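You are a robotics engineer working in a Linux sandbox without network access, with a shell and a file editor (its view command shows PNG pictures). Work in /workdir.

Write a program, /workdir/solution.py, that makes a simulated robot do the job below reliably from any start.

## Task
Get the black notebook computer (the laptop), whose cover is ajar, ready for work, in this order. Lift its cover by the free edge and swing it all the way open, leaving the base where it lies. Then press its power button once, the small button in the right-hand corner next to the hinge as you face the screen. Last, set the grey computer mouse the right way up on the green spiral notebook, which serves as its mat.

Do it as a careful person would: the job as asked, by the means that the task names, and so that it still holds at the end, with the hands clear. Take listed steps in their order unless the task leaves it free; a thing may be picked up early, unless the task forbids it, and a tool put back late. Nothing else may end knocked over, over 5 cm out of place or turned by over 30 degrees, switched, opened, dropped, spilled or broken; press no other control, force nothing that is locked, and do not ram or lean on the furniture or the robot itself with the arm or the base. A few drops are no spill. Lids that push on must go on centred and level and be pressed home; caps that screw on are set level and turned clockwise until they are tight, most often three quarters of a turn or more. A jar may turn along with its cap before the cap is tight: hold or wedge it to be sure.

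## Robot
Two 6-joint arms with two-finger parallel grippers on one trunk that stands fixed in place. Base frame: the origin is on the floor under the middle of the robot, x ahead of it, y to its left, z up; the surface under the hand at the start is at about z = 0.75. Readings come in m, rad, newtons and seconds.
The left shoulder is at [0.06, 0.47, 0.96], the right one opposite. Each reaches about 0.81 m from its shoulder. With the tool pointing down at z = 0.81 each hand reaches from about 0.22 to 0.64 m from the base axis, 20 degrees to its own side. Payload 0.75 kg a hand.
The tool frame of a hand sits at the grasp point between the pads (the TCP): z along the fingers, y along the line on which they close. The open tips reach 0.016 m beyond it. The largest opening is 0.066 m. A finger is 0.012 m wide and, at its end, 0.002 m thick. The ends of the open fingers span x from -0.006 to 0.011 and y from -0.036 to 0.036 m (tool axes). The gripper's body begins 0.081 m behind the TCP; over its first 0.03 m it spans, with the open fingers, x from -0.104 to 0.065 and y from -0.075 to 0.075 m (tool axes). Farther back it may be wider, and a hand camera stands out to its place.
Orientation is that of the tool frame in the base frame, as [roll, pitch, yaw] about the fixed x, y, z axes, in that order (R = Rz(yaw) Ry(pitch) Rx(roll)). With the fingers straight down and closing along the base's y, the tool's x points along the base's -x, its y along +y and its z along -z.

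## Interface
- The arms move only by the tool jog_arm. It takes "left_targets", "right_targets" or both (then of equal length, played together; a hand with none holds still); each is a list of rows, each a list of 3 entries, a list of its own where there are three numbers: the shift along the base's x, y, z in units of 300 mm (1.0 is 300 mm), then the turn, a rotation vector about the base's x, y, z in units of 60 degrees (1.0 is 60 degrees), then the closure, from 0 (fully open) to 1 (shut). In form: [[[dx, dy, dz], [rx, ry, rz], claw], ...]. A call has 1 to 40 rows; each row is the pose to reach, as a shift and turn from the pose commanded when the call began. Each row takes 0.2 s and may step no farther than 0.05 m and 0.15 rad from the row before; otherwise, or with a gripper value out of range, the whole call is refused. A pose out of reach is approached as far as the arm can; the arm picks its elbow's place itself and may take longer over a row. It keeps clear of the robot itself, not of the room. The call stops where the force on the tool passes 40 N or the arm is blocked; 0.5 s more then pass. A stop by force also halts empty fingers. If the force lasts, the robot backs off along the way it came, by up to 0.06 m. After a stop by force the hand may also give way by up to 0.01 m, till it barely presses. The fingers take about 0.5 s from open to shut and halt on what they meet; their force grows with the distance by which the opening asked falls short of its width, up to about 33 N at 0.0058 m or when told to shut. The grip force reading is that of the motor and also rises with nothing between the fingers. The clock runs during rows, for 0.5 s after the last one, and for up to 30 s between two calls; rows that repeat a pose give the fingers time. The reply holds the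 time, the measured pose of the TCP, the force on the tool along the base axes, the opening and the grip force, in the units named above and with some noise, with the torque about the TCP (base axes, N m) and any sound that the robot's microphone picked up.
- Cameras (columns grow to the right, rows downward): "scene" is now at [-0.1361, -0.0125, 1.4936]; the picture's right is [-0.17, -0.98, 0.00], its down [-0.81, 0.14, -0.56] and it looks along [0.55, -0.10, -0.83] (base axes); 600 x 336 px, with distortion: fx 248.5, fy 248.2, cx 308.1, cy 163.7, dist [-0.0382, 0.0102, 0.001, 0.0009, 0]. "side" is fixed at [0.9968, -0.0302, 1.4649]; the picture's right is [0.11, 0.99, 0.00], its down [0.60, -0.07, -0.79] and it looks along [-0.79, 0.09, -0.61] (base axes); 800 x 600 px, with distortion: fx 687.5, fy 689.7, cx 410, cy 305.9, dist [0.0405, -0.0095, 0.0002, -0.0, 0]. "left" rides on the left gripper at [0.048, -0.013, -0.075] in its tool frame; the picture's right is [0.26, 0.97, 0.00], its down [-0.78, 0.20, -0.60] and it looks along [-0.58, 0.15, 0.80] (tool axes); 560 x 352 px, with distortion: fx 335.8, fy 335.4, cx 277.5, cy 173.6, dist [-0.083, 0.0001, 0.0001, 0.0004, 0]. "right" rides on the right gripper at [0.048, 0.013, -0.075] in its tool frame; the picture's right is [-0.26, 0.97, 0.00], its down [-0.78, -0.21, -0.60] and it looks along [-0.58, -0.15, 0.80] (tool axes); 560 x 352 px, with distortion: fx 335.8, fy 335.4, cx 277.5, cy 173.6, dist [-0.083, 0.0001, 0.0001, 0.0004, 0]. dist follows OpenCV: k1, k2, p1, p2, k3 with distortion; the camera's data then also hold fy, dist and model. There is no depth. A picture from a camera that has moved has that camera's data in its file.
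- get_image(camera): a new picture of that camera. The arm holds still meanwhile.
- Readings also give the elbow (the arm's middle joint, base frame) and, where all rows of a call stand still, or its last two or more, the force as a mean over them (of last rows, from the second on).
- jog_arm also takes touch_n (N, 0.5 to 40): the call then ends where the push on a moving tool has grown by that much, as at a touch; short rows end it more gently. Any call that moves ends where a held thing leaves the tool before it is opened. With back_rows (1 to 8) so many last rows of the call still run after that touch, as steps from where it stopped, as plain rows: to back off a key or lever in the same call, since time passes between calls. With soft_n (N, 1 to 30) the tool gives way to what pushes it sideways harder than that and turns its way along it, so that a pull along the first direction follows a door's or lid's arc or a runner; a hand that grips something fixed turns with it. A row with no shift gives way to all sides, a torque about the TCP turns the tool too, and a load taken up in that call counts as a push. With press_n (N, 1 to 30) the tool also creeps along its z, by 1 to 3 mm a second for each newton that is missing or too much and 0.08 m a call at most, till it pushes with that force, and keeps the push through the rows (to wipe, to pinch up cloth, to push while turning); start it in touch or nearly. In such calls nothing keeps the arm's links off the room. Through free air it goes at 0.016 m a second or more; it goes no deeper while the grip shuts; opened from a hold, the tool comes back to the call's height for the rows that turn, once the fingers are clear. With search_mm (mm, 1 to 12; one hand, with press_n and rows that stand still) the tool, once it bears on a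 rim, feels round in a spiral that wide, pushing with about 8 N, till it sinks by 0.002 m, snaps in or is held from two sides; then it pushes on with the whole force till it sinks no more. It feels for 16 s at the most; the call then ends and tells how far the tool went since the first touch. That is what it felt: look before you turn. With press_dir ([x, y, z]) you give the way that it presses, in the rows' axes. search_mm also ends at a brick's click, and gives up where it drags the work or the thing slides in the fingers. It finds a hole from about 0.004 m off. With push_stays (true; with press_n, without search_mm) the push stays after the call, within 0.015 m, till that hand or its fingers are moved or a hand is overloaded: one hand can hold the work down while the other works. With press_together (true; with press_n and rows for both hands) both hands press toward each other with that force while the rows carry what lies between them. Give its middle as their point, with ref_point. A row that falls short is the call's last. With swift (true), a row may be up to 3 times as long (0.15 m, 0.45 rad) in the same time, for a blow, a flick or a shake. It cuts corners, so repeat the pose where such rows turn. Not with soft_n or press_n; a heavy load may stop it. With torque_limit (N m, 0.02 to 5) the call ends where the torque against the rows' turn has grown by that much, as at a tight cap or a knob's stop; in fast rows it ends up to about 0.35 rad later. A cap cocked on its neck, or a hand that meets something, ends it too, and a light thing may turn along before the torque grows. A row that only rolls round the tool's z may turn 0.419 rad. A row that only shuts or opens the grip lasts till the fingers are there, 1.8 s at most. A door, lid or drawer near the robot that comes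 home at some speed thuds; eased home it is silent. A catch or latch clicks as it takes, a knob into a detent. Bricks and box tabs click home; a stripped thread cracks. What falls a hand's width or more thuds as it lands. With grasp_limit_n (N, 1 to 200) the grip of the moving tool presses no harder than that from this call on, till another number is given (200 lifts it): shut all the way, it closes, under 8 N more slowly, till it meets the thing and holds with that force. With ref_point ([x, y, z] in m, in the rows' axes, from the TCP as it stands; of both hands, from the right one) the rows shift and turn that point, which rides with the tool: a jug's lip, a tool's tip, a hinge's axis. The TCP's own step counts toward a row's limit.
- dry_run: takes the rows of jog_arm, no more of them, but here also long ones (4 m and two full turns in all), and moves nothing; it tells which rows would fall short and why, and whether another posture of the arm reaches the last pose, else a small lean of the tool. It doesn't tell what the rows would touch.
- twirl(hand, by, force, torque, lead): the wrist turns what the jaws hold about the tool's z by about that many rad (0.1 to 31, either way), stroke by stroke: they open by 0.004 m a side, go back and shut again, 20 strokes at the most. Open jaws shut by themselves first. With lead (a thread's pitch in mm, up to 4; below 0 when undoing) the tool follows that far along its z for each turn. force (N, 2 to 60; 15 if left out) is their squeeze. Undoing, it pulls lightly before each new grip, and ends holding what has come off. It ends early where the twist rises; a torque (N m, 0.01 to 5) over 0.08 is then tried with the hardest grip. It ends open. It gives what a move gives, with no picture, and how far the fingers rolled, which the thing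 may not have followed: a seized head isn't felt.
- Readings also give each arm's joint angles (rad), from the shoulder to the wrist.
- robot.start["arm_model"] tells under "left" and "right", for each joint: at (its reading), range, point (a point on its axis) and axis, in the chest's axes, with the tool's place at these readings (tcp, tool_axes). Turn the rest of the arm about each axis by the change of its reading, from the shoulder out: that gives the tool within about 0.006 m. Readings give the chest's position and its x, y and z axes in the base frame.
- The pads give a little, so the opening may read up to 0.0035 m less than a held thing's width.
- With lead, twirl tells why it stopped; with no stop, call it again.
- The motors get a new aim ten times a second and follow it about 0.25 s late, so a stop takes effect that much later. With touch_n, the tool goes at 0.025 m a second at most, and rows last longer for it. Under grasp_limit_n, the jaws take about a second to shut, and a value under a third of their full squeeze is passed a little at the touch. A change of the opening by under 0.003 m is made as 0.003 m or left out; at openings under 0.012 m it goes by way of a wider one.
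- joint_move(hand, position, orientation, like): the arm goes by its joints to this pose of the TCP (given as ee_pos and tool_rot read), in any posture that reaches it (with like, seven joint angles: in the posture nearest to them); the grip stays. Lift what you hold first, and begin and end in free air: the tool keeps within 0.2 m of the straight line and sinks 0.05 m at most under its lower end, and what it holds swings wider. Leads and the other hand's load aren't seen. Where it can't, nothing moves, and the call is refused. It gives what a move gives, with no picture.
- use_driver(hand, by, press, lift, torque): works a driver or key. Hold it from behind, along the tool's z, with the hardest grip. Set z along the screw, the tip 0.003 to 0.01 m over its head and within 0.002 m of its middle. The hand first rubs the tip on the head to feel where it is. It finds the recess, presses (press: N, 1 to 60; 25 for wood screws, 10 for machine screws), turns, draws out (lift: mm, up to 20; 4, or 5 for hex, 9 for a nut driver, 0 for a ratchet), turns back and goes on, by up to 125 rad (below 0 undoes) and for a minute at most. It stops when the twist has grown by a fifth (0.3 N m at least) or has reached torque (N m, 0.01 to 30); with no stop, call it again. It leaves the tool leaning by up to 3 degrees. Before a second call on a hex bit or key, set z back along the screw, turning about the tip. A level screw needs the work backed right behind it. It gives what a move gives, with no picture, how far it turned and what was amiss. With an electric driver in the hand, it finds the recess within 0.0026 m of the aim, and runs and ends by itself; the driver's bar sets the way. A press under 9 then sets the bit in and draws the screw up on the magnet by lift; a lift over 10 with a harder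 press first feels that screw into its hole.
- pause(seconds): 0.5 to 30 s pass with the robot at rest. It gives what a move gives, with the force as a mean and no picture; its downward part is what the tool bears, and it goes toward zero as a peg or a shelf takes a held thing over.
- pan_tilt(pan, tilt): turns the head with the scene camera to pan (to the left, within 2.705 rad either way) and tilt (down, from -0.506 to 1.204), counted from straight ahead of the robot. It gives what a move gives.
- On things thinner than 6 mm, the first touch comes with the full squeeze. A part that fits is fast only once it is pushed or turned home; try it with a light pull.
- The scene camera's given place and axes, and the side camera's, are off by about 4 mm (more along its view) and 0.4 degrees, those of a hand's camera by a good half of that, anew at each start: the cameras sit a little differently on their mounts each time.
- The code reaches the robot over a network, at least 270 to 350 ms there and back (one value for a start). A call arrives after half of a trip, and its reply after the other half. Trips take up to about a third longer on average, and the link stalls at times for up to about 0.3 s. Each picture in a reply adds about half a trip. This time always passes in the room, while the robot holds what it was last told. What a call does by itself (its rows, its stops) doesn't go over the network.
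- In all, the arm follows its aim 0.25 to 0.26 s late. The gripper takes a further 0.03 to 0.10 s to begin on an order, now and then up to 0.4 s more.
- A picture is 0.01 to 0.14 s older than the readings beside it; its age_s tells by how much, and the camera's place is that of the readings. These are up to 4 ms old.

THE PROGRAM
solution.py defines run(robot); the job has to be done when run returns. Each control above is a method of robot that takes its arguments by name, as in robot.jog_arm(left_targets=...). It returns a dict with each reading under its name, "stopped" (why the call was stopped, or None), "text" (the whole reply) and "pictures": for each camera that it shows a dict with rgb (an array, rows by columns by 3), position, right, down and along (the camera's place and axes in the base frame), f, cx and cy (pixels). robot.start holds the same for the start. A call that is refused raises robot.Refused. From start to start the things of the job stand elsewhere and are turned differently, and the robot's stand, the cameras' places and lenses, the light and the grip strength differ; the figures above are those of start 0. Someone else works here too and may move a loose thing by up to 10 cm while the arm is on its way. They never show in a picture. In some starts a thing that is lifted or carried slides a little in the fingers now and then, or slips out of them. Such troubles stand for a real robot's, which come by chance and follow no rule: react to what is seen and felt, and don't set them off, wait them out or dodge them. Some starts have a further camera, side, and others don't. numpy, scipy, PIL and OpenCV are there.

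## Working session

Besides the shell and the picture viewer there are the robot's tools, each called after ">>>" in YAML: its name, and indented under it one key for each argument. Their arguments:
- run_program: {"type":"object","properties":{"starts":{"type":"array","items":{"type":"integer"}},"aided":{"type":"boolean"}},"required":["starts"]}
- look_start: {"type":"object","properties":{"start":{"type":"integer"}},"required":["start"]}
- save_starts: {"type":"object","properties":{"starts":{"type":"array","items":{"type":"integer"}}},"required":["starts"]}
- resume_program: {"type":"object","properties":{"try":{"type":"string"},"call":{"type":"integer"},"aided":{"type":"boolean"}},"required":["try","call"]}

Start 0 reads:
t: 0.0
left_ee_pos: [0.2866, 0.209, 1.1148]
left_tool_rot: [3.133, -0.007, -3.142]
left_contact_force: [0.5, -0.2, 1.0]
left_wrist_torque: [0.03, 0.03, -0.01]
left_grip_width: 0.066
left_grip_force: 0.0
left_joint angles: [0.855, -0.023, 0.0, 1.415, 0.0, 1.761, 0.855]
left_elbow: [0.095, 0.4301, 1.2611]
right_ee_pos: [0.2792, -0.0804, 1.1133]
right_tool_rot: [-3.128, -0.007, -3.141]
right_contact_force: [-0.6, -1.7, -1.3]
right_wrist_torque: [0.05, 0.0, -0.01]
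right_grip_width: 0.066
right_grip_force: 0.1
right_joint angles: [1.059, 0.377, 0.0, 0.867, 0.0, 1.913, 1.058]
right_elbow: [0.141, -0.3251, 1.217]
chest position: [-0.0, 0.0001, 0.9603]
chest axes: [[1.0, -0.0002, 0.0], [0.0002, 1.0, 0.0], [0.0, 0.0, 1.0]]
head pan, tilt: [-0.176, 0.974]
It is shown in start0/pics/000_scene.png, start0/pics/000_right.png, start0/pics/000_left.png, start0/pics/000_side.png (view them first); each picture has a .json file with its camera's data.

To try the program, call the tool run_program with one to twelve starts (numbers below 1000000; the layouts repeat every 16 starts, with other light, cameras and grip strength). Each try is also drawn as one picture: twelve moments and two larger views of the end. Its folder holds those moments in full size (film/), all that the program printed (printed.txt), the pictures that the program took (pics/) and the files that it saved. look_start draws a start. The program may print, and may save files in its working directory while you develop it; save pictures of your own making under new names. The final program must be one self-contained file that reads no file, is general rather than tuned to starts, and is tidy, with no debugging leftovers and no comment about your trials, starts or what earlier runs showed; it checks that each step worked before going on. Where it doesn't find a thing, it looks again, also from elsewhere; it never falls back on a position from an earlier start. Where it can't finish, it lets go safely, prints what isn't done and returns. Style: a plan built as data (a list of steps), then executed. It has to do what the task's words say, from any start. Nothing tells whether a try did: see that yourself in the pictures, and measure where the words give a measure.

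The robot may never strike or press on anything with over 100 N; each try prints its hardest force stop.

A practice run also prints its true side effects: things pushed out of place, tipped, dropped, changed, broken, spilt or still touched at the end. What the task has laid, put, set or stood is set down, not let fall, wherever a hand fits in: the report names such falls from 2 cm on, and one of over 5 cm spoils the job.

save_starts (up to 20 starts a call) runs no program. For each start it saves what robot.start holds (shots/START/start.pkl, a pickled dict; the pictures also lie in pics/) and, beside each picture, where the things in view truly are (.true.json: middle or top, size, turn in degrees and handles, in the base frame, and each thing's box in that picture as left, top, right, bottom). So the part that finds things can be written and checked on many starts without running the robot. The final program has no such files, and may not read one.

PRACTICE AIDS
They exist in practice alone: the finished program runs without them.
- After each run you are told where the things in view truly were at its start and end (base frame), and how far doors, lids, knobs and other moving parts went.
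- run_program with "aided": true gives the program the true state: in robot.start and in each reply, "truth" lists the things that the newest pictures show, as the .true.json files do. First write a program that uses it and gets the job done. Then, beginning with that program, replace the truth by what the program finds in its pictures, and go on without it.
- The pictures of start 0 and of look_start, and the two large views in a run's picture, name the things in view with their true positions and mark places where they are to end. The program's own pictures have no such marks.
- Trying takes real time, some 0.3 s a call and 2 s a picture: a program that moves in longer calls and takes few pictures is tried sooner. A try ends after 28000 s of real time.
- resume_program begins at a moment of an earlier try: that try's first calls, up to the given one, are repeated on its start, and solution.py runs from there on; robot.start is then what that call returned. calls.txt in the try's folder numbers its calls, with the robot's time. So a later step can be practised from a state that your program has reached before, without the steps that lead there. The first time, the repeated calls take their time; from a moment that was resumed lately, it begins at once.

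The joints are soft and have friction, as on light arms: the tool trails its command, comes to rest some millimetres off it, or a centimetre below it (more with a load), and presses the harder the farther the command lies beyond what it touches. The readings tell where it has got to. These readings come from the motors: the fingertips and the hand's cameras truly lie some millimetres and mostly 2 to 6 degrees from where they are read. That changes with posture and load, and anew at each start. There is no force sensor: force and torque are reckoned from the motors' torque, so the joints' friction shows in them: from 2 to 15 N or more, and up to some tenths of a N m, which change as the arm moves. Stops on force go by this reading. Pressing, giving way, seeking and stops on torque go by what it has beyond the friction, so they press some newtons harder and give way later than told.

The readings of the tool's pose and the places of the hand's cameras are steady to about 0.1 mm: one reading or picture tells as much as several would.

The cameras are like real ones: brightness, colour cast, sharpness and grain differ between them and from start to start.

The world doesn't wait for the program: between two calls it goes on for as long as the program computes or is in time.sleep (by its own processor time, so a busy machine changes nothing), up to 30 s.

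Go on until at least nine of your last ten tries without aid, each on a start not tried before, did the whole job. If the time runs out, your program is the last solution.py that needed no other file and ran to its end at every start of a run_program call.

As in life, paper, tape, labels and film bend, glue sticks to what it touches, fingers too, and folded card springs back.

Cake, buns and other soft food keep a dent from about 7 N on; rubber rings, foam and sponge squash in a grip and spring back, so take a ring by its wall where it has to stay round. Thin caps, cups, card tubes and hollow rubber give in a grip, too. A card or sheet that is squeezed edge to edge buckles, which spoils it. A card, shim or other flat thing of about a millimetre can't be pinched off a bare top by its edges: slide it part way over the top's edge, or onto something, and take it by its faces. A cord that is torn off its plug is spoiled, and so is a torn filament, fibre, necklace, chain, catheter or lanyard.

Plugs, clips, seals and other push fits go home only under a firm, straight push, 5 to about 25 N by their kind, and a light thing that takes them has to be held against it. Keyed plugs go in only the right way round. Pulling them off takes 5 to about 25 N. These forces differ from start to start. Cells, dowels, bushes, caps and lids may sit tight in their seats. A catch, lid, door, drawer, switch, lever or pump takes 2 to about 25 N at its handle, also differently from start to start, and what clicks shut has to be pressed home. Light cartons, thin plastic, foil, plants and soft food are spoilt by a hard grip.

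```bash
cd /workdir; ls -laR . | head -50; cat start0/pics/*.json; nproc; free -g; python3 -c "import cv2, numpy, scipy; print(cv2.__version__, numpy.__version__, scipy.__version__)"; python3 --version; pip list 2>/dev/null
```

```text
.:
total 16
drwxr-xr-x  4 agent agent 4096 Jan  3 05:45 .
drwxr-xr-x 22 root  root  4096 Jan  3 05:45 ..
drwxr-xr-x  2 agent agent 4096 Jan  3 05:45 pics
drwxr-xr-x  3 agent agent 4096 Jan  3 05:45 start0

./pics:
total 8
drwxr-xr-x 2 agent agent 4096 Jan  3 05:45 .
drwxr-xr-x 4 agent agent 4096 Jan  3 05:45 ..

./start0:
total 12
drwxr-xr-x 3 agent agent 4096 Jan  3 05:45 .
drwxr-xr-x 4 agent agent 4096 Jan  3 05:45 ..
drwxr-xr-x 2 agent agent 4096 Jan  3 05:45 pics

./start0/pics:
total 1420
drwxr-xr-x 2 agent agent   4096 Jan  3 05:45 .
drwxr-xr-x 3 agent agent   4096 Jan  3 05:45 ..
-rw-r--r-- 1 agent agent    272 Jan  1  1970 000_left.json
-rw-r--r-- 1 agent agent 270906 Jan  1  1970 000_left.png
-rw-r--r-- 1 agent agent    275 Jan  1  1970 000_right.json
-rw-r--r-- 1 agent agent 213299 Jan  1  1970 000_right.png
-rw-r--r-- 1 agent agent    278 Jan  1  1970 000_scene.json
-rw-r--r-- 1 agent agent 298068 Jan  1  1970 000_scene.png
-rw-r--r-- 1 agent agent    273 Jan  1  1970 000_side.json
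-rw-r--r-- 1 agent agent 636604 Jan  1  1970 000_side.png
{"position": [0.2397, 0.1949, 1.19], "right": [-0.2554, 0.9668, 0.0108], "down": [0.7795, 0.1993, 0.5939], "along": [0.572, 0.1602, -0.8045], "f": 335.8, "cx": 277.5, "cy": 173.6, "fy": 335.4, "dist": [-0.083, 0.0001, 0.0001, 0.0004, 0], "model": "radial", "age_s": 0.032}{"position": [0.232, -0.0661, 1.187], "right": [0.2556, 0.9667, -0.0133], "down": [0.7787, -0.1976, 0.5955], "along": [0.573, -0.1626, -0.8032], "f": 335.8, "cx": 277.5, "cy": 173.6, "fy": 335.4, "dist": [-0.083, 0.0001, 0.0001, 0.0004, 0], "model": "radial", "age_s": 0.022}{"position": [-0.1361, -0.0125, 1.4936], "right": [-0.1748, -0.9846, 0.0], "down": [-0.8142, 0.1445, -0.5623], "along": [0.5536, -0.0983, -0.8269], "f": 248.5, "cx": 308.1, "cy": 163.7, "fy": 248.2, "dist": [-0.0382, 0.0102, 0.001, 0.0009, 0], "model": "radial", "age_s": 0.028}{"position": [0.9968, -0.0302, 1.4649], "right": [0.1104, 0.9939, 0.0], "down": [0.6042, -0.0671, -0.794], "along": [-0.7891, 0.0877, -0.6079], "f": 687.5, "cx": 410.0, "cy": 305.9, "fy": 689.7, "dist": [0.0405, -0.0095, 0.0002, -0.0, 0], "model": "radial", "age_s": 0.036}2
               total        used        free      shared  buff/cache   available
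Mem:               3           0           3           0           0           3
Swap:              0           0           0
4.12.0 2.3.5 1.16.1
Python 3.13.15
```

View /workdir/start0/pics/000_scene.png

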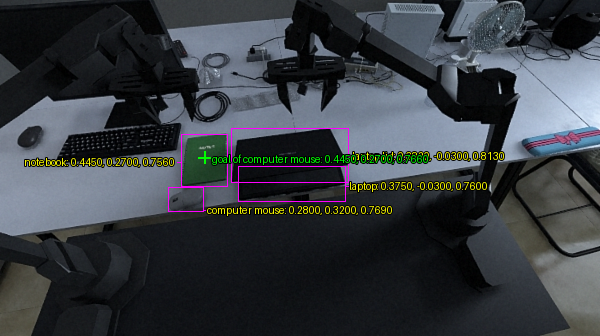

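View /workdir/start0/pics/000_side.png

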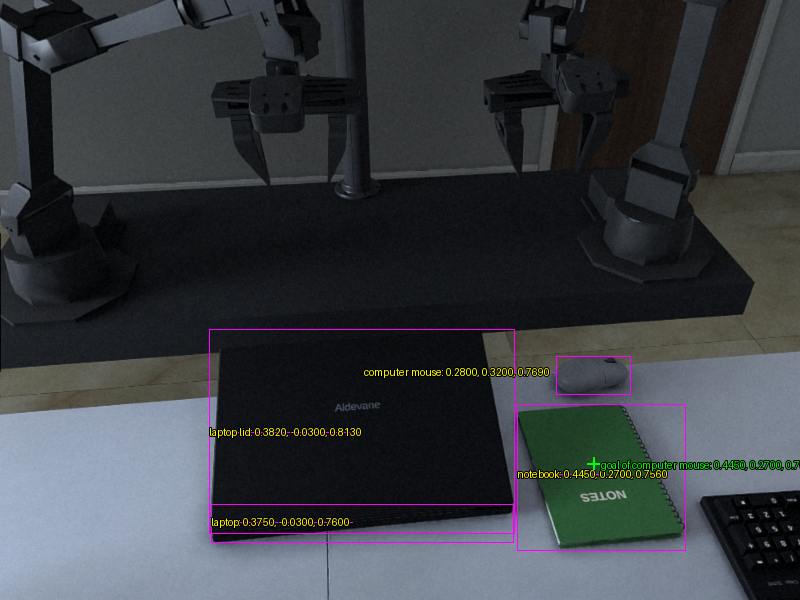

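View /workdir/start0/pics/000_left.png

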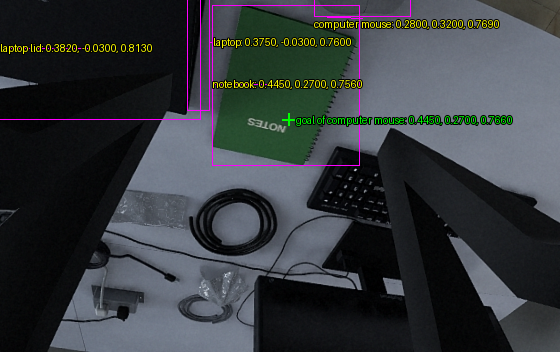

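View /workdir/start0/pics/000_right.png

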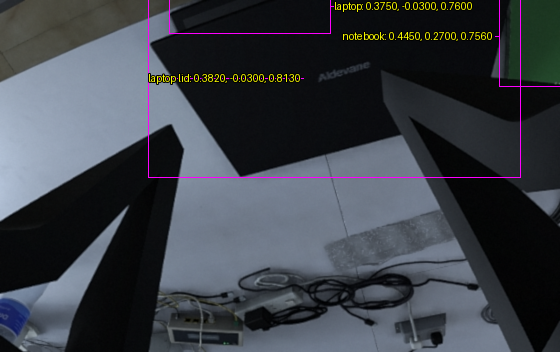

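>>> save_starts:
  starts: [0,1,2,3,4,5,6,7,8,9,10,11,12,13,14,15]

```text
shots/0: start.pkl, pics/000_scene.true.json, pics/000_right.true.json, pics/000_left.true.json, pics/000_side.true.json
shots/1: start.pkl, pics/000_scene.true.json, pics/000_right.true.json, pics/000_left.true.json, pics/000_side.true.json
shots/2: start.pkl, pics/000_scene.true.json, pics/000_right.true.json, pics/000_left.true.json, pics/000_side.true.json
shots/3: start.pkl, pics/000_scene.true.json, pics/000_right.true.json, pics/000_left.true.json, pics/000_side.true.json
shots/4: start.pkl, pics/000_scene.true.json, pics/000_right.true.json, pics/000_left.true.json, pics/000_side.true.json
shots/5: start.pkl, pics/000_scene.true.json, pics/000_right.true.json, pics/000_left.true.json, pics/000_side.true.json
shots/6: start.pkl, pics/000_scene.true.json, pics/000_right.true.json, pics/000_left.true.json, pics/000_side.true.json
shots/7: start.pkl, pics/000_scene.true.json, pics/000_right.true.json, pics/000_left.true.json, pics/000_side.true.json
shots/8: start.pkl, pics/000_scene.true.json, pics/000_right.true.json, pics/000_left.true.json, pics/000_side.true.json
shots/9: start.pkl, pics/000_scene.true.json, pics/000_right.true.json, pics/000_left.true.json, pics/000_side.true.json
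shots/10: start.pkl, pics/000_scene.true.json, pics/000_right.true.json, pics/000_left.true.json, pics/000_side.true.json
shots/11: start.pkl, pics/000_scene.true.json, pics/000_right.true.json, pics/000_left.true.json, pics/000_side.true.json
shots/12: start.pkl, pics/000_scene.true.json, pics/000_right.true.json, pics/000_left.true.json, pics/000_side.true.json
shots/13: start.pkl, pics/000_scene.true.json, pics/000_right.true.json, pics/000_left.true.json, pics/000_side.true.json
shots/14: start.pkl, pics/000_scene.true.json, pics/000_right.true.json, pics/000_left.true.json, pics/000_side.true.json
shots/15: start.pkl, pics/000_scene.true.json, pics/000_right.true.json, pics/000_left.true.json, pics/000_side.true.json
```

```bash
cd /workdir; ls shots/0 shots/0/pics; cat shots/0/pics/000_scene.true.json; echo; python3 -c "
import pickle,pprint
s=pickle.load(open('shots/0/start.pkl','rb'))
for k,v in s.items():
    if k=='pictures':
        for c,p in v.items(): print(c,{a:(b if a!='rgb' else b.shape) for a,b in p.items()})
    else: print(k, repr(v))
"
```

```text
shots/0:
pics
start.pkl

shots/0/pics:
000_left.json
000_left.png
000_left.true.json
000_right.json
000_right.png
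000_right.true.json
000_scene.json
000_scene.png
000_scene.true.json
000_side.json
000_side.png
000_side.true.json
{"time_s": 0.0, "things": [{"name": "laptop lid", "centre": [0.382, -0.03, 0.813], "handles": [[0.271, -0.03, 0.853]], "moves": "turns", "axis": [0.0, 1.0, 0.0], "pivot": [0.493, -0.03, 0.772], "now": 19.9, "shut_open": [0.0, 105.0], "box": [231, 128, 348, 182]}, {"name": "computer mouse", "centre": [0.28, 0.32, 0.769], "size": [0.063, 0.112, 0.038], "yaw": 12.0, "tilt": 0, "foot_top_z": [0.75, 0.788], "box": [168, 187, 203, 211]}, {"name": "notebook", "centre": [0.445, 0.27, 0.756], "size": [0.155, 0.21, 0.013], "yaw": -90.0, "tilt": 0, "foot_top_z": [0.75, 0.763], "box": [181, 134, 227, 186]}, {"name": "laptop", "centre": [0.375, -0.03, 0.76], "size": [0.36, 0.245, 0.021], "yaw": 90.0, "tilt": 0, "foot_top_z": [0.75, 0.771], "box": [238, 166, 345, 201]}]}
stopped None
text 't: 0.0\nleft_ee_pos: [0.2866, 0.209, 1.1148]\nleft_tool_rot: [3.133, -0.007, -3.142]\nleft_contact_force: [0.5, -0.2, 1.0]\nleft_wrist_torque: [0.03, 0.03, -0.01]\nleft_grip_width: 0.066\nleft_grip_force: 0.0\nleft_joint angles: [0.855, -0.023, 0.0, 1.415, 0.0, 1.761, 0.855]\nleft_elbow: [0.095, 0.4301, 1.2611]\nright_ee_pos: [0.2792, -0.0804, 1.1133]\nright_tool_rot: [-3.128, -0.007, -3.141]\nright_contact_force: [-0.6, -1.7, -1.3]\nright_wrist_torque: [0.05, 0.0, -0.01]\nright_grip_width: 0.066\nright_grip_force: 0.1\nright_joint angles: [1.059, 0.377, 0.0, 0.867, 0.0, 1.913, 1.058]\nright_elbow: [0.141, -0.3251, 1.217]\nchest position: [-0.0, 0.0001, 0.9603]\nchest axes: [[1.0, -0.0002, 0.0], [0.0002, 1.0, 0.0], [0.0, 0.0, 1.0]]\nhead pan, tilt: [-0.176, 0.974]'
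t 0.0
left_ee_pos [0.2866, 0.209, 1.1148]
left_tool_rot [3.133, -0.007, -3.142]
left_contact_force [0.5, -0.2, 1.0]
left_wrist_torque [0.03, 0.03, -0.01]
left_grip_width 0.066
left_grip_force 0.0
left_joint angles [0.855, -0.023, 0.0, 1.415, 0.0, 1.761, 0.855]
left_elbow [0.095, 0.4301, 1.2611]
right_ee_pos [0.2792, -0.0804, 1.1133]
right_tool_rot [-3.128, -0.007, -3.141]
right_contact_force [-0.6, -1.7, -1.3]
right_wrist_torque [0.05, 0.0, -0.01]
right_grip_width 0.066
right_grip_force 0.1
right_joint angles [1.059, 0.377, 0.0, 0.867, 0.0, 1.913, 1.058]
right_elbow [0.141, -0.3251, 1.217]
chest position [-0.0, 0.0001, 0.9603]
chest axes [[1.0, -0.0002, 0.0], [0.0002, 1.0, 0.0], [0.0, 0.0, 1.0]]
head pan, tilt [-0.176, 0.974]
scene {'position': array([-0.1361, -0.0125,  1.4936]), 'right': array([-0.1748, -0.9846,  0.    ]), 'down': array([-0.8142,  0.1445, -0.5623]), 'along': array([ 0.5536, -0.0983, -0.8269]), 'f': 248.5, 'cx': 308.1, 'cy': 163.7, 'fy': 248.2, 'dist': array([-0.0382,  0.0102,  0.001 ,  0.0009,  0.    ]), 'model': 'radial', 'age_s': 0.028, 'rgb': (336, 600, 3)}
right {'position': array([ 0.232 , -0.0661,  1.187 ]), 'right': array([ 0.2556,  0.9667, -0.0133]), 'down': array([ 0.7787, -0.1976,  0.5955]), 'along': array([ 0.573 , -0.1626, -0.8032]), 'f': 335.8, 'cx': 277.5, 'cy': 173.6, 'fy': 335.4, 'dist': array([-0.083 ,  0.0001,  0.0001,  0.0004,  0.    ]), 'model': 'radial', 'age_s': 0.022, 'rgb': (352, 560, 3)}
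left {'position': array([0.2397, 0.1949, 1.19  ]), 'right': array([-0.2554,  0.9668,  0.0108]), 'down': array([0.7795, 0.1993, 0.5939]), 'along': array([ 0.572 ,  0.1602, -0.8045]), 'f': 335.8, 'cx': 277.5, 'cy': 173.6, 'fy': 335.4, 'dist': array([-0.083 ,  0.0001,  0.0001,  0.0004,  0.    ]), 'model': 'radial', 'age_s': 0.032, 'rgb': (352, 560, 3)}
side {'position': array([ 0.9968, -0.0302,  1.4649]), 'right': array([0.1104, 0.9939, 0.    ]), 'down': array([ 0.6042, -0.0671, -0.794 ]), 'along': array([-0.7891,  0.0877, -0.6079]), 'f': 687.5, 'cx': 410.0, 'cy': 305.9, 'fy': 689.7, 'dist': array([ 0.0405, -0.0095,  0.0002, -0.    ,  0.    ]), 'model': 'radial', 'age_s': 0.036, 'rgb': (600, 800, 3)}
arm_model {'left': {'at': [0.85573, -0.02269, 0.0, 1.41546, 0.00035, 1.76104, 0.85469], 'range': [[-3.05433, 3.05433], [-1.81514, 1.22173], [0.0, 0.0], [0.03491, 3.10669], [-3.05433, 3.05433], [-1.8326, 2.19911], [-3.05433, 3.05433]], 'point': [[0.06, 0.47, -0.0481], [0.06, 0.47, 0.0], [0.06, 0.47, 0.0], [0.0946, 0.4302, 0.3013], [0.2236, 0.2816, 0.3367], [0.2881, 0.2073, 0.3544], [0.2873, 0.2082, 0.2497]], 'axis': [[0.0, 0.0, -1.0], [0.7551, 0.6556, 0.0], [0.0, 0.0, 0.0], [0.7551, 0.6556, 0.0], [-0.6452, 0.7431, -0.1772], [0.7551, 0.6556, -0.0004], [0.0083, -0.0089, 0.9999]], 'slides': [False, False, False, False, False, False, False], 'tcp': [0.2865, 0.209, 0.1547], 'tool_axes': [[-1.0, 0.0003, 0.0075], [0.0004, 1.0, 0.0089], [-0.0075, 0.0089, -0.9999]]}, 'right': {'at': [1.05872, 0.37751, 0.0, 0.86708, 0.0, 1.91218, 1.05715], 'range': [[-3.05433, 3.05433], [-1.81514, 1.22173], [0.0, 0.0], [0.03491, 3.10669], [-3.05433, 3.05433], [-1.8326, 2.19911], [-3.05433, 3.05433]], 'point': [[0.06, -0.47, -0.048], [0.06, -0.47, 0.0], [0.06, -0.47, 0.0], [0.1413, -0.3253, 0.2569], [0.2341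, -0.1602, 0.321], [0.2806, -0.0776, 0.3531], [0.2798, -0.079, 0.2483]], 'axis': [[0.0, 0.0, 1.0], [-0.8717, 0.49, 0.0], [0.0, 0.0, 0.0], [-0.8717, 0.49, 0.0], [0.4641, 0.8257, 0.3205], [-0.8717, 0.49, -0.0001], [-0.0074, -0.0133, -0.9999]], 'slides': [False, False, False, False, False, False, False], 'tcp': [0.2792, -0.0803, 0.1534], 'tool_axes': [[-1.0, -0.0008, 0.0066], [-0.0009, 0.9999, -0.0133], [-0.0066, -0.0133, -0.9999]]}}
```

```bash
cd /workdir; python3 -c "
import pickle,json
for i in range(16):
    s=pickle.load(open(f'shots/{i}/start.pkl','rb'))
    t=json.load(open(f'shots/{i}/pics/000_scene.true.json'))
    print(i, list(s['pictures']), s['left_ee_pos'], s['right_ee_pos'], s['pictures']['scene']['position'], s.get('chest position'))
    for o in (t if isinstance(t,list) else t['things']): print('   ',o)
"
```

```text
0 ['scene', 'right', 'left', 'side'] [0.2866, 0.209, 1.1148] [0.2792, -0.0804, 1.1133] [-0.1361 -0.0125  1.4936] [-0.0, 0.0001, 0.9603]
    {'name': 'laptop lid', 'centre': [0.382, -0.03, 0.813], 'handles': [[0.271, -0.03, 0.853]], 'moves': 'turns', 'axis': [0.0, 1.0, 0.0], 'pivot': [0.493, -0.03, 0.772], 'now': 19.9, 'shut_open': [0.0, 105.0], 'box': [231, 128, 348, 182]}
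    {'name': 'computer mouse', 'centre': [0.28, 0.32, 0.769], 'size': [0.063, 0.112, 0.038], 'yaw': 12.0, 'tilt': 0, 'foot_top_z': [0.75, 0.788], 'box': [168, 187, 203, 211]}
    {'name': 'notebook', 'centre': [0.445, 0.27, 0.756], 'size': [0.155, 0.21, 0.013], 'yaw': -90.0, 'tilt': 0, 'foot_top_z': [0.75, 0.763], 'box': [181, 134, 227, 186]}
    {'name': 'laptop', 'centre': [0.375, -0.03, 0.76], 'size': [0.36, 0.245, 0.021], 'yaw': 90.0, 'tilt': 0, 'foot_top_z': [0.75, 0.771], 'box': [238, 166, 345, 201]}
1 ['scene', 'right', 'left', 'side'] [0.2773, 0.086, 1.114] [0.3115, -0.1696, 1.1139] [-0.1348  0.014   1.4932] [-0.0, -0.0, 0.96]
    {'name': 'laptop lid', 'centre': [0.382, -0.13, 0.813], 'handles': [[0.271, -0.13, 0.853]], 'moves': 'turns', 'axis': [0.0, 1.0, 0.0], 'pivot': [0.494, -0.13, 0.772], 'now': 19.9, 'shut_open': [0.0, 105.0], 'box': [323, 135, 455, 200]}
    {'name': 'computer mouse', 'centre': [0.293, 0.272, 0.769], 'size': [0.063, 0.112, 0.038], 'yaw': 3.0, 'tilt': 0, 'foot_top_z': [0.75, 0.788], 'box': [238, 165, 273, 184]}
    {'name': 'notebook', 'centre': [0.445, 0.17, 0.756], 'size': [0.155, 0.21, 0.013], 'yaw': -90.0, 'tilt': 0, 'foot_top_z': [0.75, 0.763], 'box': [268, 120, 323, 173]}
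    {'name': 'laptop', 'centre': [0.375, -0.13, 0.76], 'size': [0.36, 0.245, 0.021], 'yaw': 90.0, 'tilt': 0, 'foot_top_z': [0.75, 0.771], 'box': [321, 178, 442, 220]}
2 ['scene', 'right', 'left', 'side'] [0.3126, 0.1675, 1.1138] [0.2798, -0.0774, 1.1131] [-1.3060e-01 -1.1000e-03  1.4992e+00] [0.0, -0.0, 0.96]
    {'name': 'laptop lid', 'centre': [0.382, -0.03, 0.813], 'handles': [[0.271, -0.03, 0.853]], 'moves': 'turns', 'axis': [0.0, 1.0, 0.0], 'pivot': [0.494, -0.03, 0.772], 'now': 20.0, 'shut_open': [0.0, 105.0], 'box': [254, 153, 381, 197]}
    {'name': 'computer mouse', 'centre': [0.282, 0.36, 0.769], 'size': [0.063, 0.112, 0.038], 'yaw': 9.0, 'tilt': 0, 'foot_top_z': [0.75, 0.788], 'box': [174, 197, 210, 219]}
    {'name': 'notebook', 'centre': [0.445, 0.27, 0.756], 'size': [0.155, 0.21, 0.013], 'yaw': -90.0, 'tilt': 0, 'foot_top_z': [0.75, 0.763], 'box': [202, 146, 255, 195]}
    {'name': 'laptop', 'centre': [0.375, -0.03, 0.76], 'size': [0.36, 0.245, 0.021], 'yaw': 90.0, 'tilt': 0, 'foot_top_z': [0.75, 0.771], 'box': [258, 196, 375, 218]}
3 ['scene', 'right', 'left', 'side'] [0.2743, 0.0964, 1.1144] [0.2904, -0.2031, 1.115] [-0.1367 -0.0198  1.4949] [0.0, -0.0, 0.9601]
    {'name': 'laptop lid', 'centre': [0.382, -0.13, 0.813], 'handles': [[0.271, -0.13, 0.853]], 'moves': 'turns', 'axis': [0.0, 1.0, 0.0], 'pivot': [0.494, -0.13, 0.772], 'now': 19.9, 'shut_open': [0.0, 105.0], 'box': [238, 125, 363, 188]}
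    {'name': 'computer mouse', 'centre': [0.275, 0.165, 0.769], 'size': [0.063, 0.112, 0.038], 'yaw': 0.0, 'tilt': 0, 'foot_top_z': [0.75, 0.788], 'box': [191, 196, 228, 221]}
    {'name': 'notebook', 'centre': [0.445, 0.17, 0.756], 'size': [0.155, 0.21, 0.013], 'yaw': -90.0, 'tilt': 0, 'foot_top_z': [0.75, 0.763], 'box': [181, 138, 232, 199]}
    {'name': 'laptop', 'centre': [0.375, -0.13, 0.76], 'size': [0.36, 0.245, 0.021], 'yaw': 90.0, 'tilt': 0, 'foot_top_z': [0.75, 0.771], 'box': [246, 164, 359, 209]}
4 ['scene', 'right', 'left', 'side'] [0.2784, 0.0829, 1.1132] [0.3117, -0.1681, 1.1142] [-0.136  -0.0261  1.4981] [-0.0001, 0.0, 0.9602]
    {'name': 'laptop lid', 'centre': [0.432, -0.13, 0.812], 'handles': [[0.321, -0.13, 0.853]], 'moves': 'turns', 'axis': [0.0, 1.0, 0.0], 'pivot': [0.544, -0.13, 0.772], 'now': 19.8, 'shut_open': [0.0, 105.0], 'box': [228, 130, 340, 190]}
    {'name': 'computer mouse', 'centre': [0.332, 0.226, 0.769], 'size': [0.063, 0.112, 0.038], 'yaw': 172.0, 'tilt': 0, 'foot_top_z': [0.75, 0.788], 'box': [167, 206, 204, 225]}
    {'name': 'notebook', 'centre': [0.495, 0.17, 0.756], 'size': [0.155, 0.21, 0.013], 'yaw': -90.0, 'tilt': 0, 'foot_top_z': [0.75, 0.763], 'box': [176, 147, 225, 203]}
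    {'name': 'laptop', 'centre': [0.425, -0.13, 0.76], 'size': [0.36, 0.245, 0.021], 'yaw': 90.0, 'tilt': 0, 'foot_top_z': [0.75, 0.771], 'box': [237, 161, 338, 208]}
5 ['scene', 'right', 'left', 'side'] [0.2722, 0.1014, 1.1139] [0.2721, -0.1001, 1.1138] [-0.1242  0.0086  1.5101] [-0.0001, -0.0, 0.96]
    {'name': 'laptop lid', 'centre': [0.382, -0.08, 0.813], 'handles': [[0.271, -0.08, 0.853]], 'moves': 'turns', 'axis': [0.0, 1.0, 0.0], 'pivot': [0.493, -0.08, 0.772], 'now': 19.9, 'shut_open': [0.0, 105.0], 'box': [293, 190, 410, 240]}
    {'name': 'computer mouse', 'centre': [0.289, 0.209, 0.769], 'size': [0.063, 0.112, 0.038], 'yaw': -176.0, 'tilt': 0, 'foot_top_z': [0.75, 0.788], 'box': [248, 225, 280, 242]}
    {'name': 'notebook', 'centre': [0.445, 0.22, 0.756], 'size': [0.155, 0.21, 0.013], 'yaw': -90.0, 'tilt': 0, 'foot_top_z': [0.75, 0.763], 'box': [244, 178, 293, 225]}
    {'name': 'laptop', 'centre': [0.375, -0.08, 0.76], 'size': [0.36, 0.245, 0.021], 'yaw': 90.0, 'tilt': 0, 'foot_top_z': [0.75, 0.771], 'box': [293, 229, 403, 258]}
6 ['scene', 'right', 'left', 'side'] [0.2729, 0.099, 1.1145] [0.259, -0.1301, 1.1462] [-0.1326 -0.0314  1.5057] [-0.0001, 0.0, 0.9599]
    {'name': 'laptop lid', 'centre': [0.382, -0.08, 0.813], 'handles': [[0.271, -0.08, 0.853]], 'moves': 'turns', 'axis': [0.0, 1.0, 0.0], 'pivot': [0.494, -0.08, 0.772], 'now': 20.0, 'shut_open': [0.0, 105.0], 'box': [220, 167, 324, 231]}
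    {'name': 'computer mouse', 'centre': [0.279, 0.207, 0.769], 'size': [0.063, 0.112, 0.038], 'yaw': 0.0, 'tilt': 0, 'foot_top_z': [0.75, 0.788], 'box': [181, 238, 214, 264]}
    {'name': 'notebook', 'centre': [0.445, 0.22, 0.756], 'size': [0.155, 0.21, 0.013], 'yaw': -90.0, 'tilt': 0, 'foot_top_z': [0.75, 0.763], 'box': [170, 188, 216, 246]}
    {'name': 'laptop', 'centre': [0.375, -0.08, 0.76], 'size': [0.36, 0.245, 0.021], 'yaw': 90.0, 'tilt': 0, 'foot_top_z': [0.75, 0.771], 'box': [227, 198, 324, 248]}
7 ['scene', 'right', 'left', 'side'] [0.2669, 0.1145, 1.1142] [0.2734, -0.0976, 1.1146] [-0.1322 -0.002   1.4971] [0.0, -0.0001, 0.96]
    {'name': 'laptop lid', 'centre': [0.382, -0.08, 0.813], 'handles': [[0.271, -0.08, 0.853]], 'moves': 'turns', 'axis': [0.0, 1.0, 0.0], 'pivot': [0.494, -0.08, 0.772], 'now': 19.9, 'shut_open': [0.0, 105.0], 'box': [277, 146, 382, 184]}
    {'name': 'computer mouse', 'centre': [0.295, 0.2, 0.769], 'size': [0.063, 0.112, 0.038], 'yaw': 0.0, 'tilt': 0, 'foot_top_z': [0.75, 0.788], 'box': [239, 182, 268, 198]}
    {'name': 'notebook', 'centre': [0.506, 0.223, 0.756], 'size': [0.155, 0.21, 0.013], 'yaw': -95.0, 'tilt': 0, 'foot_top_z': [0.75, 0.763], 'box': [232, 131, 276, 171]}
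    {'name': 'laptop', 'centre': [0.375, -0.08, 0.76], 'size': [0.36, 0.245, 0.021], 'yaw': 90.0, 'tilt': 0, 'foot_top_z': [0.75, 0.771], 'box': [280, 183, 376, 202]}
8 ['scene', 'right', 'left', 'side'] [0.2679, 0.112, 1.1143] [0.2663, -0.1151, 1.1442] [-0.1352 -0.0103  1.4942] [0.0, 0.0001, 0.9599]
    {'name': 'laptop lid', 'centre': [0.382, -0.08, 0.813], 'handles': [[0.271, -0.08, 0.853]], 'moves': 'turns', 'axis': [0.0, 1.0, 0.0], 'pivot': [0.494, -0.08, 0.772], 'now': 20.0, 'shut_open': [0.0, 105.0], 'box': [253, 130, 370, 181]}
    {'name': 'computer mouse', 'centre': [0.295, 0.2, 0.769], 'size': [0.063, 0.112, 0.038], 'yaw': 0.0, 'tilt': 0, 'foot_top_z': [0.75, 0.788], 'box': [210, 181, 244, 201]}
    {'name': 'notebook', 'centre': [0.459, 0.221, 0.756], 'size': [0.155, 0.21, 0.013], 'yaw': 96.0, 'tilt': 0, 'foot_top_z': [0.75, 0.763], 'box': [203, 129, 248, 183]}
    {'name': 'laptop', 'centre': [0.375, -0.08, 0.76], 'size': [0.36, 0.245, 0.021], 'yaw': 90.0, 'tilt': 0, 'foot_top_z': [0.75, 0.771], 'box': [258, 168, 366, 200]}
9 ['scene', 'right', 'left', 'side'] [0.2698, 0.1076, 1.1137] [0.3073, -0.1769, 1.1143] [-0.1365  0.002   1.492 ] [0.0, -0.0001, 0.9601]
    {'name': 'laptop lid', 'centre': [0.382, -0.08, 0.813], 'handles': [[0.271, -0.08, 0.853]], 'moves': 'turns', 'axis': [0.0, 1.0, 0.0], 'pivot': [0.494, -0.08, 0.772], 'now': 19.9, 'shut_open': [0.0, 105.0], 'box': [277, 123, 408, 171]}
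    {'name': 'computer mouse', 'centre': [0.283, 0.224, 0.769], 'size': [0.063, 0.112, 0.038], 'yaw': 7.0, 'tilt': 0, 'foot_top_z': [0.75, 0.788], 'box': [220, 166, 257, 187]}
    {'name': 'notebook', 'centre': [0.44, 0.203, 0.756], 'size': [0.155, 0.21, 0.013], 'yaw': 90.0, 'tilt': 0, 'foot_top_z': [0.75, 0.763], 'box': [225, 115, 279, 166]}
    {'name': 'laptop', 'centre': [0.375, -0.08, 0.76], 'size': [0.36, 0.245, 0.021], 'yaw': 90.0, 'tilt': 0, 'foot_top_z': [0.75, 0.771], 'box': [279, 168, 400, 191]}
10 ['scene', 'right', 'left', 'side'] [0.2771, 0.0879, 1.1143] [0.3088, -0.1734, 1.1139] [-0.1305  0.0148  1.5014] [0.0, -0.0001, 0.9601]
    {'name': 'laptop lid', 'centre': [0.382, -0.08, 0.813], 'handles': [[0.271, -0.08, 0.853]], 'moves': 'turns', 'axis': [0.0, 1.0, 0.0], 'pivot': [0.494, -0.08, 0.772], 'now': 20.0, 'shut_open': [0.0, 105.0], 'box': [305, 159, 443, 227]}
    {'name': 'computer mouse', 'centre': [0.295, 0.2, 0.769], 'size': [0.063, 0.112, 0.038], 'yaw': 0.0, 'tilt': 0, 'foot_top_z': [0.75, 0.788], 'box': [255, 196, 292, 217]}
    {'name': 'notebook', 'centre': [0.462, 0.215, 0.756], 'size': [0.155, 0.21, 0.013], 'yaw': -102.0, 'tilt': 0, 'foot_top_z': [0.75, 0.763], 'box': [249, 140, 315, 197]}
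    {'name': 'laptop', 'centre': [0.375, -0.08, 0.76], 'size': [0.36, 0.245, 0.021], 'yaw': 90.0, 'tilt': 0, 'foot_top_z': [0.75, 0.771], 'box': [304, 205, 431, 248]}
11 ['scene', 'right', 'left', 'side'] [0.2642, 0.1206, 1.1148] [0.309, -0.1744, 1.1144] [-1.3040e-01  4.0000e-04  1.4995e+00] [0.0001, -0.0, 0.9601]
    {'name': 'laptop lid', 'centre': [0.382, -0.08, 0.813], 'handles': [[0.271, -0.08, 0.853]], 'moves': 'turns', 'axis': [0.0, 1.0, 0.0], 'pivot': [0.493, -0.08, 0.772], 'now': 20.0, 'shut_open': [0.0, 105.0], 'box': [274, 155, 399, 198]}
    {'name': 'computer mouse', 'centre': [0.295, 0.2, 0.769], 'size': [0.063, 0.112, 0.038], 'yaw': 0.0, 'tilt': 0, 'foot_top_z': [0.75, 0.788], 'box': [229, 195, 264, 214]}
    {'name': 'notebook', 'centre': [0.471, 0.2, 0.756], 'size': [0.155, 0.21, 0.013], 'yaw': 90.0, 'tilt': 0, 'foot_top_z': [0.75, 0.763], 'box': [227, 141, 277, 189]}
    {'name': 'laptop', 'centre': [0.375, -0.08, 0.76], 'size': [0.36, 0.245, 0.021], 'yaw': 90.0, 'tilt': 0, 'foot_top_z': [0.75, 0.771], 'box': [277, 198, 393, 219]}
12 ['scene', 'right', 'left', 'side'] [0.2828, 0.0673, 1.1136] [0.3124, -0.1677, 1.1146] [-0.1322  0.0144  1.4988] [-0.0001, 0.0001, 0.96]
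    {'name': 'laptop lid', 'centre': [0.332, -0.13, 0.813], 'handles': [[0.221, -0.13, 0.853]], 'moves': 'turns', 'axis': [0.0, 1.0, 0.0], 'pivot': [0.444, -0.13, 0.772], 'now': 20.0, 'shut_open': [0.0, 105.0], 'box': [318, 163, 450, 230]}
    {'name': 'computer mouse', 'centre': [0.236, 0.2, 0.769], 'size': [0.063, 0.112, 0.038], 'yaw': 14.0, 'tilt': 0, 'foot_top_z': [0.75, 0.788], 'box': [255, 197, 290, 216]}
    {'name': 'notebook', 'centre': [0.409, 0.181, 0.756], 'size': [0.155, 0.21, 0.013], 'yaw': 89.0, 'tilt': 0, 'foot_top_z': [0.75, 0.763], 'box': [261, 143, 317, 197]}
    {'name': 'laptop', 'centre': [0.325, -0.13, 0.76], 'size': [0.36, 0.245, 0.021], 'yaw': 90.0, 'tilt': 0, 'foot_top_z': [0.75, 0.771], 'box': [317, 207, 438, 245]}
13 ['scene', 'right', 'left', 'side'] [0.2776, 0.0846, 1.1144] [0.3071, -0.1766, 1.115] [-0.1382  0.0034  1.4902] [0.0, -0.0001, 0.96]
    {'name': 'laptop lid', 'centre': [0.332, -0.13, 0.813], 'handles': [[0.221, -0.13, 0.853]], 'moves': 'turns', 'axis': [0.0, 1.0, 0.0], 'pivot': [0.444, -0.13, 0.772], 'now': 20.0, 'shut_open': [0.0, 105.0], 'box': [299, 129, 421, 178]}
    {'name': 'computer mouse', 'centre': [0.245, 0.15, 0.769], 'size': [0.063, 0.112, 0.038], 'yaw': 0.0, 'tilt': 0, 'foot_top_z': [0.75, 0.788], 'box': [255, 167, 287, 186]}
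    {'name': 'notebook', 'centre': [0.41, 0.169, 0.756], 'size': [0.155, 0.21, 0.013], 'yaw': 98.0, 'tilt': 0, 'foot_top_z': [0.75, 0.763], 'box': [250, 115, 294, 165]}
    {'name': 'laptop', 'centre': [0.325, -0.13, 0.76], 'size': [0.36, 0.245, 0.021], 'yaw': 90.0, 'tilt': 0, 'foot_top_z': [0.75, 0.771], 'box': [300, 173, 411, 192]}
14 ['scene', 'right', 'left', 'side'] [0.279, 0.0811, 1.1143] [0.2714, -0.1027, 1.1136] [-0.1241 -0.0068  1.5099] [-0.0001, 0.0, 0.96]
    {'name': 'laptop lid', 'centre': [0.382, -0.08, 0.813], 'handles': [[0.271, -0.08, 0.853]], 'moves': 'turns', 'axis': [0.0, 1.0, 0.0], 'pivot': [0.493, -0.08, 0.772], 'now': 20.0, 'shut_open': [0.0, 105.0], 'box': [258, 190, 384, 241]}
    {'name': 'computer mouse', 'centre': [0.277, 0.212, 0.769], 'size': [0.063, 0.112, 0.038], 'yaw': -177.0, 'tilt': 0, 'foot_top_z': [0.75, 0.788], 'box': [206, 245, 245, 267]}
    {'name': 'notebook', 'centre': [0.445, 0.22, 0.756], 'size': [0.155, 0.21, 0.013], 'yaw': -90.0, 'tilt': 0, 'foot_top_z': [0.75, 0.763], 'box': [202, 188, 255, 241]}
    {'name': 'laptop', 'centre': [0.375, -0.08, 0.76], 'size': [0.36, 0.245, 0.021], 'yaw': 90.0, 'tilt': 0, 'foot_top_z': [0.75, 0.771], 'box': [262, 233, 379, 262]}
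15 ['scene', 'right', 'left', 'side'] [0.3045, 0.1813, 1.1153] [0.2811, -0.0724, 1.114] [-0.1261 -0.0123  1.5076] [-0.0, -0.0001, 0.9601]
    {'name': 'laptop lid', 'centre': [0.382, -0.03, 0.813], 'handles': [[0.271, -0.03, 0.853]], 'moves': 'turns', 'axis': [0.0, 1.0, 0.0], 'pivot': [0.493, -0.03, 0.772], 'now': 19.9, 'shut_open': [0.0, 105.0], 'box': [231, 177, 350, 233]}
    {'name': 'computer mouse', 'centre': [0.287, 0.228, 0.769], 'size': [0.063, 0.112, 0.038], 'yaw': 1.0, 'tilt': 0, 'foot_top_z': [0.75, 0.788], 'box': [197, 232, 232, 254]}
    {'name': 'notebook', 'centre': [0.445, 0.27, 0.756], 'size': [0.155, 0.21, 0.013], 'yaw': -90.0, 'tilt': 0, 'foot_top_z': [0.75, 0.763], 'box': [181, 182, 231, 236]}
    {'name': 'laptop', 'centre': [0.375, -0.03, 0.76], 'size': [0.36, 0.245, 0.021], 'yaw': 90.0, 'tilt': 0, 'foot_top_z': [0.75, 0.771], 'box': [238, 217, 347, 251]}
```

```bash
cd /workdir; mkdir -p tmp; cat > mont.py <<'EOF'
import pickle,sys,numpy as np,cv2
def mont(ims,cols,labels=None):
    h=max(i.shape[0] for i in ims); w=max(i.shape[1] for i in ims)
    rows=(len(ims)+cols-1)//cols
    M=np.zeros((rows*h,cols*w,3),np.uint8)
    for k,i in enumerate(ims):
        if i.ndim==2: i=np.dstack([i]*3)
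        i=np.ascontiguousarray(i).copy()
        if labels: cv2.putText(i,str(labels[k]),(4,16),0,0.55,(255,255,0),2)
        M[k//cols*h:k//cols*h+i.shape[0],k%cols*w:k%cols*w+i.shape[1]]=i
    return M
def save(p,rgb): cv2.imwrite(p,rgb[...,::-1])
def gam(rgb,g=0.6): return (255*(rgb/255.)**g).astype(np.uint8)
EOF
python3 -c "
from mont import *
S=[pickle.load(open(f'shots/{i}/start.pkl','rb')) for i in range(16)]
save('tmp/a.png',mont([s['pictures']['scene']['rgb'] for s in S[:9]],3,list(range(9))))
save('tmp/b.png',mont([s['pictures']['scene']['rgb'] for s in S[9:]],3,list(range(9,16))))
save('tmp/c.png',mont([cv2.resize(s['pictures']['side']['rgb'],(400,300)) for s in S],4,list(range(16))))
for s in S: print({c:(p['rgb'].shape,p['f']) for c,p in s['pictures'].items()}, s['head pan, tilt'], s['pictures']['side']['position'])
"
```

```text
{'scene': ((336, 600, 3), 248.5), 'right': ((352, 560, 3), 335.8), 'left': ((352, 560, 3), 335.8), 'side': ((600, 800, 3), 687.5)} [-0.176, 0.974] [ 0.9968 -0.0302  1.4649]
{'scene': ((336, 600, 3), 271.7), 'right': ((352, 560, 3), 335.8), 'left': ((352, 560, 3), 335.8), 'side': ((600, 800, 3), 679.7)} [0.19, 0.963] [0.8219 0.4077 1.5923]
{'scene': ((336, 600, 3), 268.7), 'right': ((352, 560, 3), 335.8), 'left': ((352, 560, 3), 335.8), 'side': ((600, 800, 3), 630.6)} [-0.016, 0.899] [0.7887 0.3673 1.653 ]
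{'scene': ((336, 600, 3), 265.4), 'right': ((352, 560, 3), 335.8), 'left': ((352, 560, 3), 335.8), 'side': ((600, 800, 3), 811.9)} [-0.276, 0.956] [1.2581 0.0936 1.7093]
{'scene': ((336, 600, 3), 245.7), 'right': ((352, 560, 3), 335.8), 'left': ((352, 560, 3), 335.8), 'side': ((600, 800, 3), 682.6)} [-0.353, 0.913] [ 0.7958 -0.4211  1.611 ]
{'scene': ((336, 600, 3), 237.4), 'right': ((352, 560, 3), 335.8), 'left': ((352, 560, 3), 335.8), 'side': ((600, 800, 3), 641.7)} [0.105, 0.763] [ 0.7851 -0.5357  1.4086]
{'scene': ((336, 600, 3), 218.3), 'right': ((352, 560, 3), 335.8), 'left': ((352, 560, 3), 335.8), 'side': ((600, 800, 3), 661.2)} [-0.4, 0.815] [0.7999 0.0301 1.6884]
{'scene': ((336, 600, 3), 221.2), 'right': ((352, 560, 3), 335.8), 'left': ((352, 560, 3), 335.8), 'side': ((600, 800, 3), 626.0)} [-0.028, 0.925] [ 1.019  -0.0497  1.4794]
{'scene': ((336, 600, 3), 249.1), 'right': ((352, 560, 3), 335.8), 'left': ((352, 560, 3), 335.8), 'side': ((600, 800, 3), 622.0)} [-0.141, 0.965] [0.8129 0.293  1.6344]
{'scene': ((336, 600, 3), 277.9), 'right': ((352, 560, 3), 335.8), 'left': ((352, 560, 3), 335.8), 'side': ((600, 800, 3), 642.9)} [0.03, 0.997] [0.9792 0.0785 1.4916]
{'scene': ((336, 600, 3), 285.5), 'right': ((352, 560, 3), 335.8), 'left': ((352, 560, 3), 335.8), 'side': ((600, 800, 3), 633.9)} [0.19, 0.869] [0.9597 0.0063 1.5475]
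{'scene': ((336, 600, 3), 264.1), 'right': ((352, 560, 3), 335.8), 'left': ((352, 560, 3), 335.8), 'side': ((600, 800, 3), 618.9)} [0.005, 0.894] [0.827  0.0672 1.6619]
{'scene': ((336, 600, 3), 256.3), 'right': ((352, 560, 3), 335.8), 'left': ((352, 560, 3), 335.8), 'side': ((600, 800, 3), 638.8)} [0.19, 0.904] [0.9505 0.0135 1.4891]
{'scene': ((336, 600, 3), 242.9), 'right': ((352, 560, 3), 335.8), 'left': ((352, 560, 3), 335.8), 'side': ((600, 800, 3), 630.8)} [0.049, 1.023] [0.9644 0.2181 1.4096]
{'scene': ((336, 600, 3), 262.5), 'right': ((352, 560, 3), 335.8), 'left': ((352, 560, 3), 335.8), 'side': ((600, 800, 3), 644.5)} [-0.082, 0.764] [0.9143 0.0492 1.5834]
{'scene': ((336, 600, 3), 244.1), 'right': ((352, 560, 3), 335.8), 'left': ((352, 560, 3), 335.8), 'side': ((600, 800, 3), 622.9)} [-0.152, 0.792] [0.8098 0.5887 1.4109]
```

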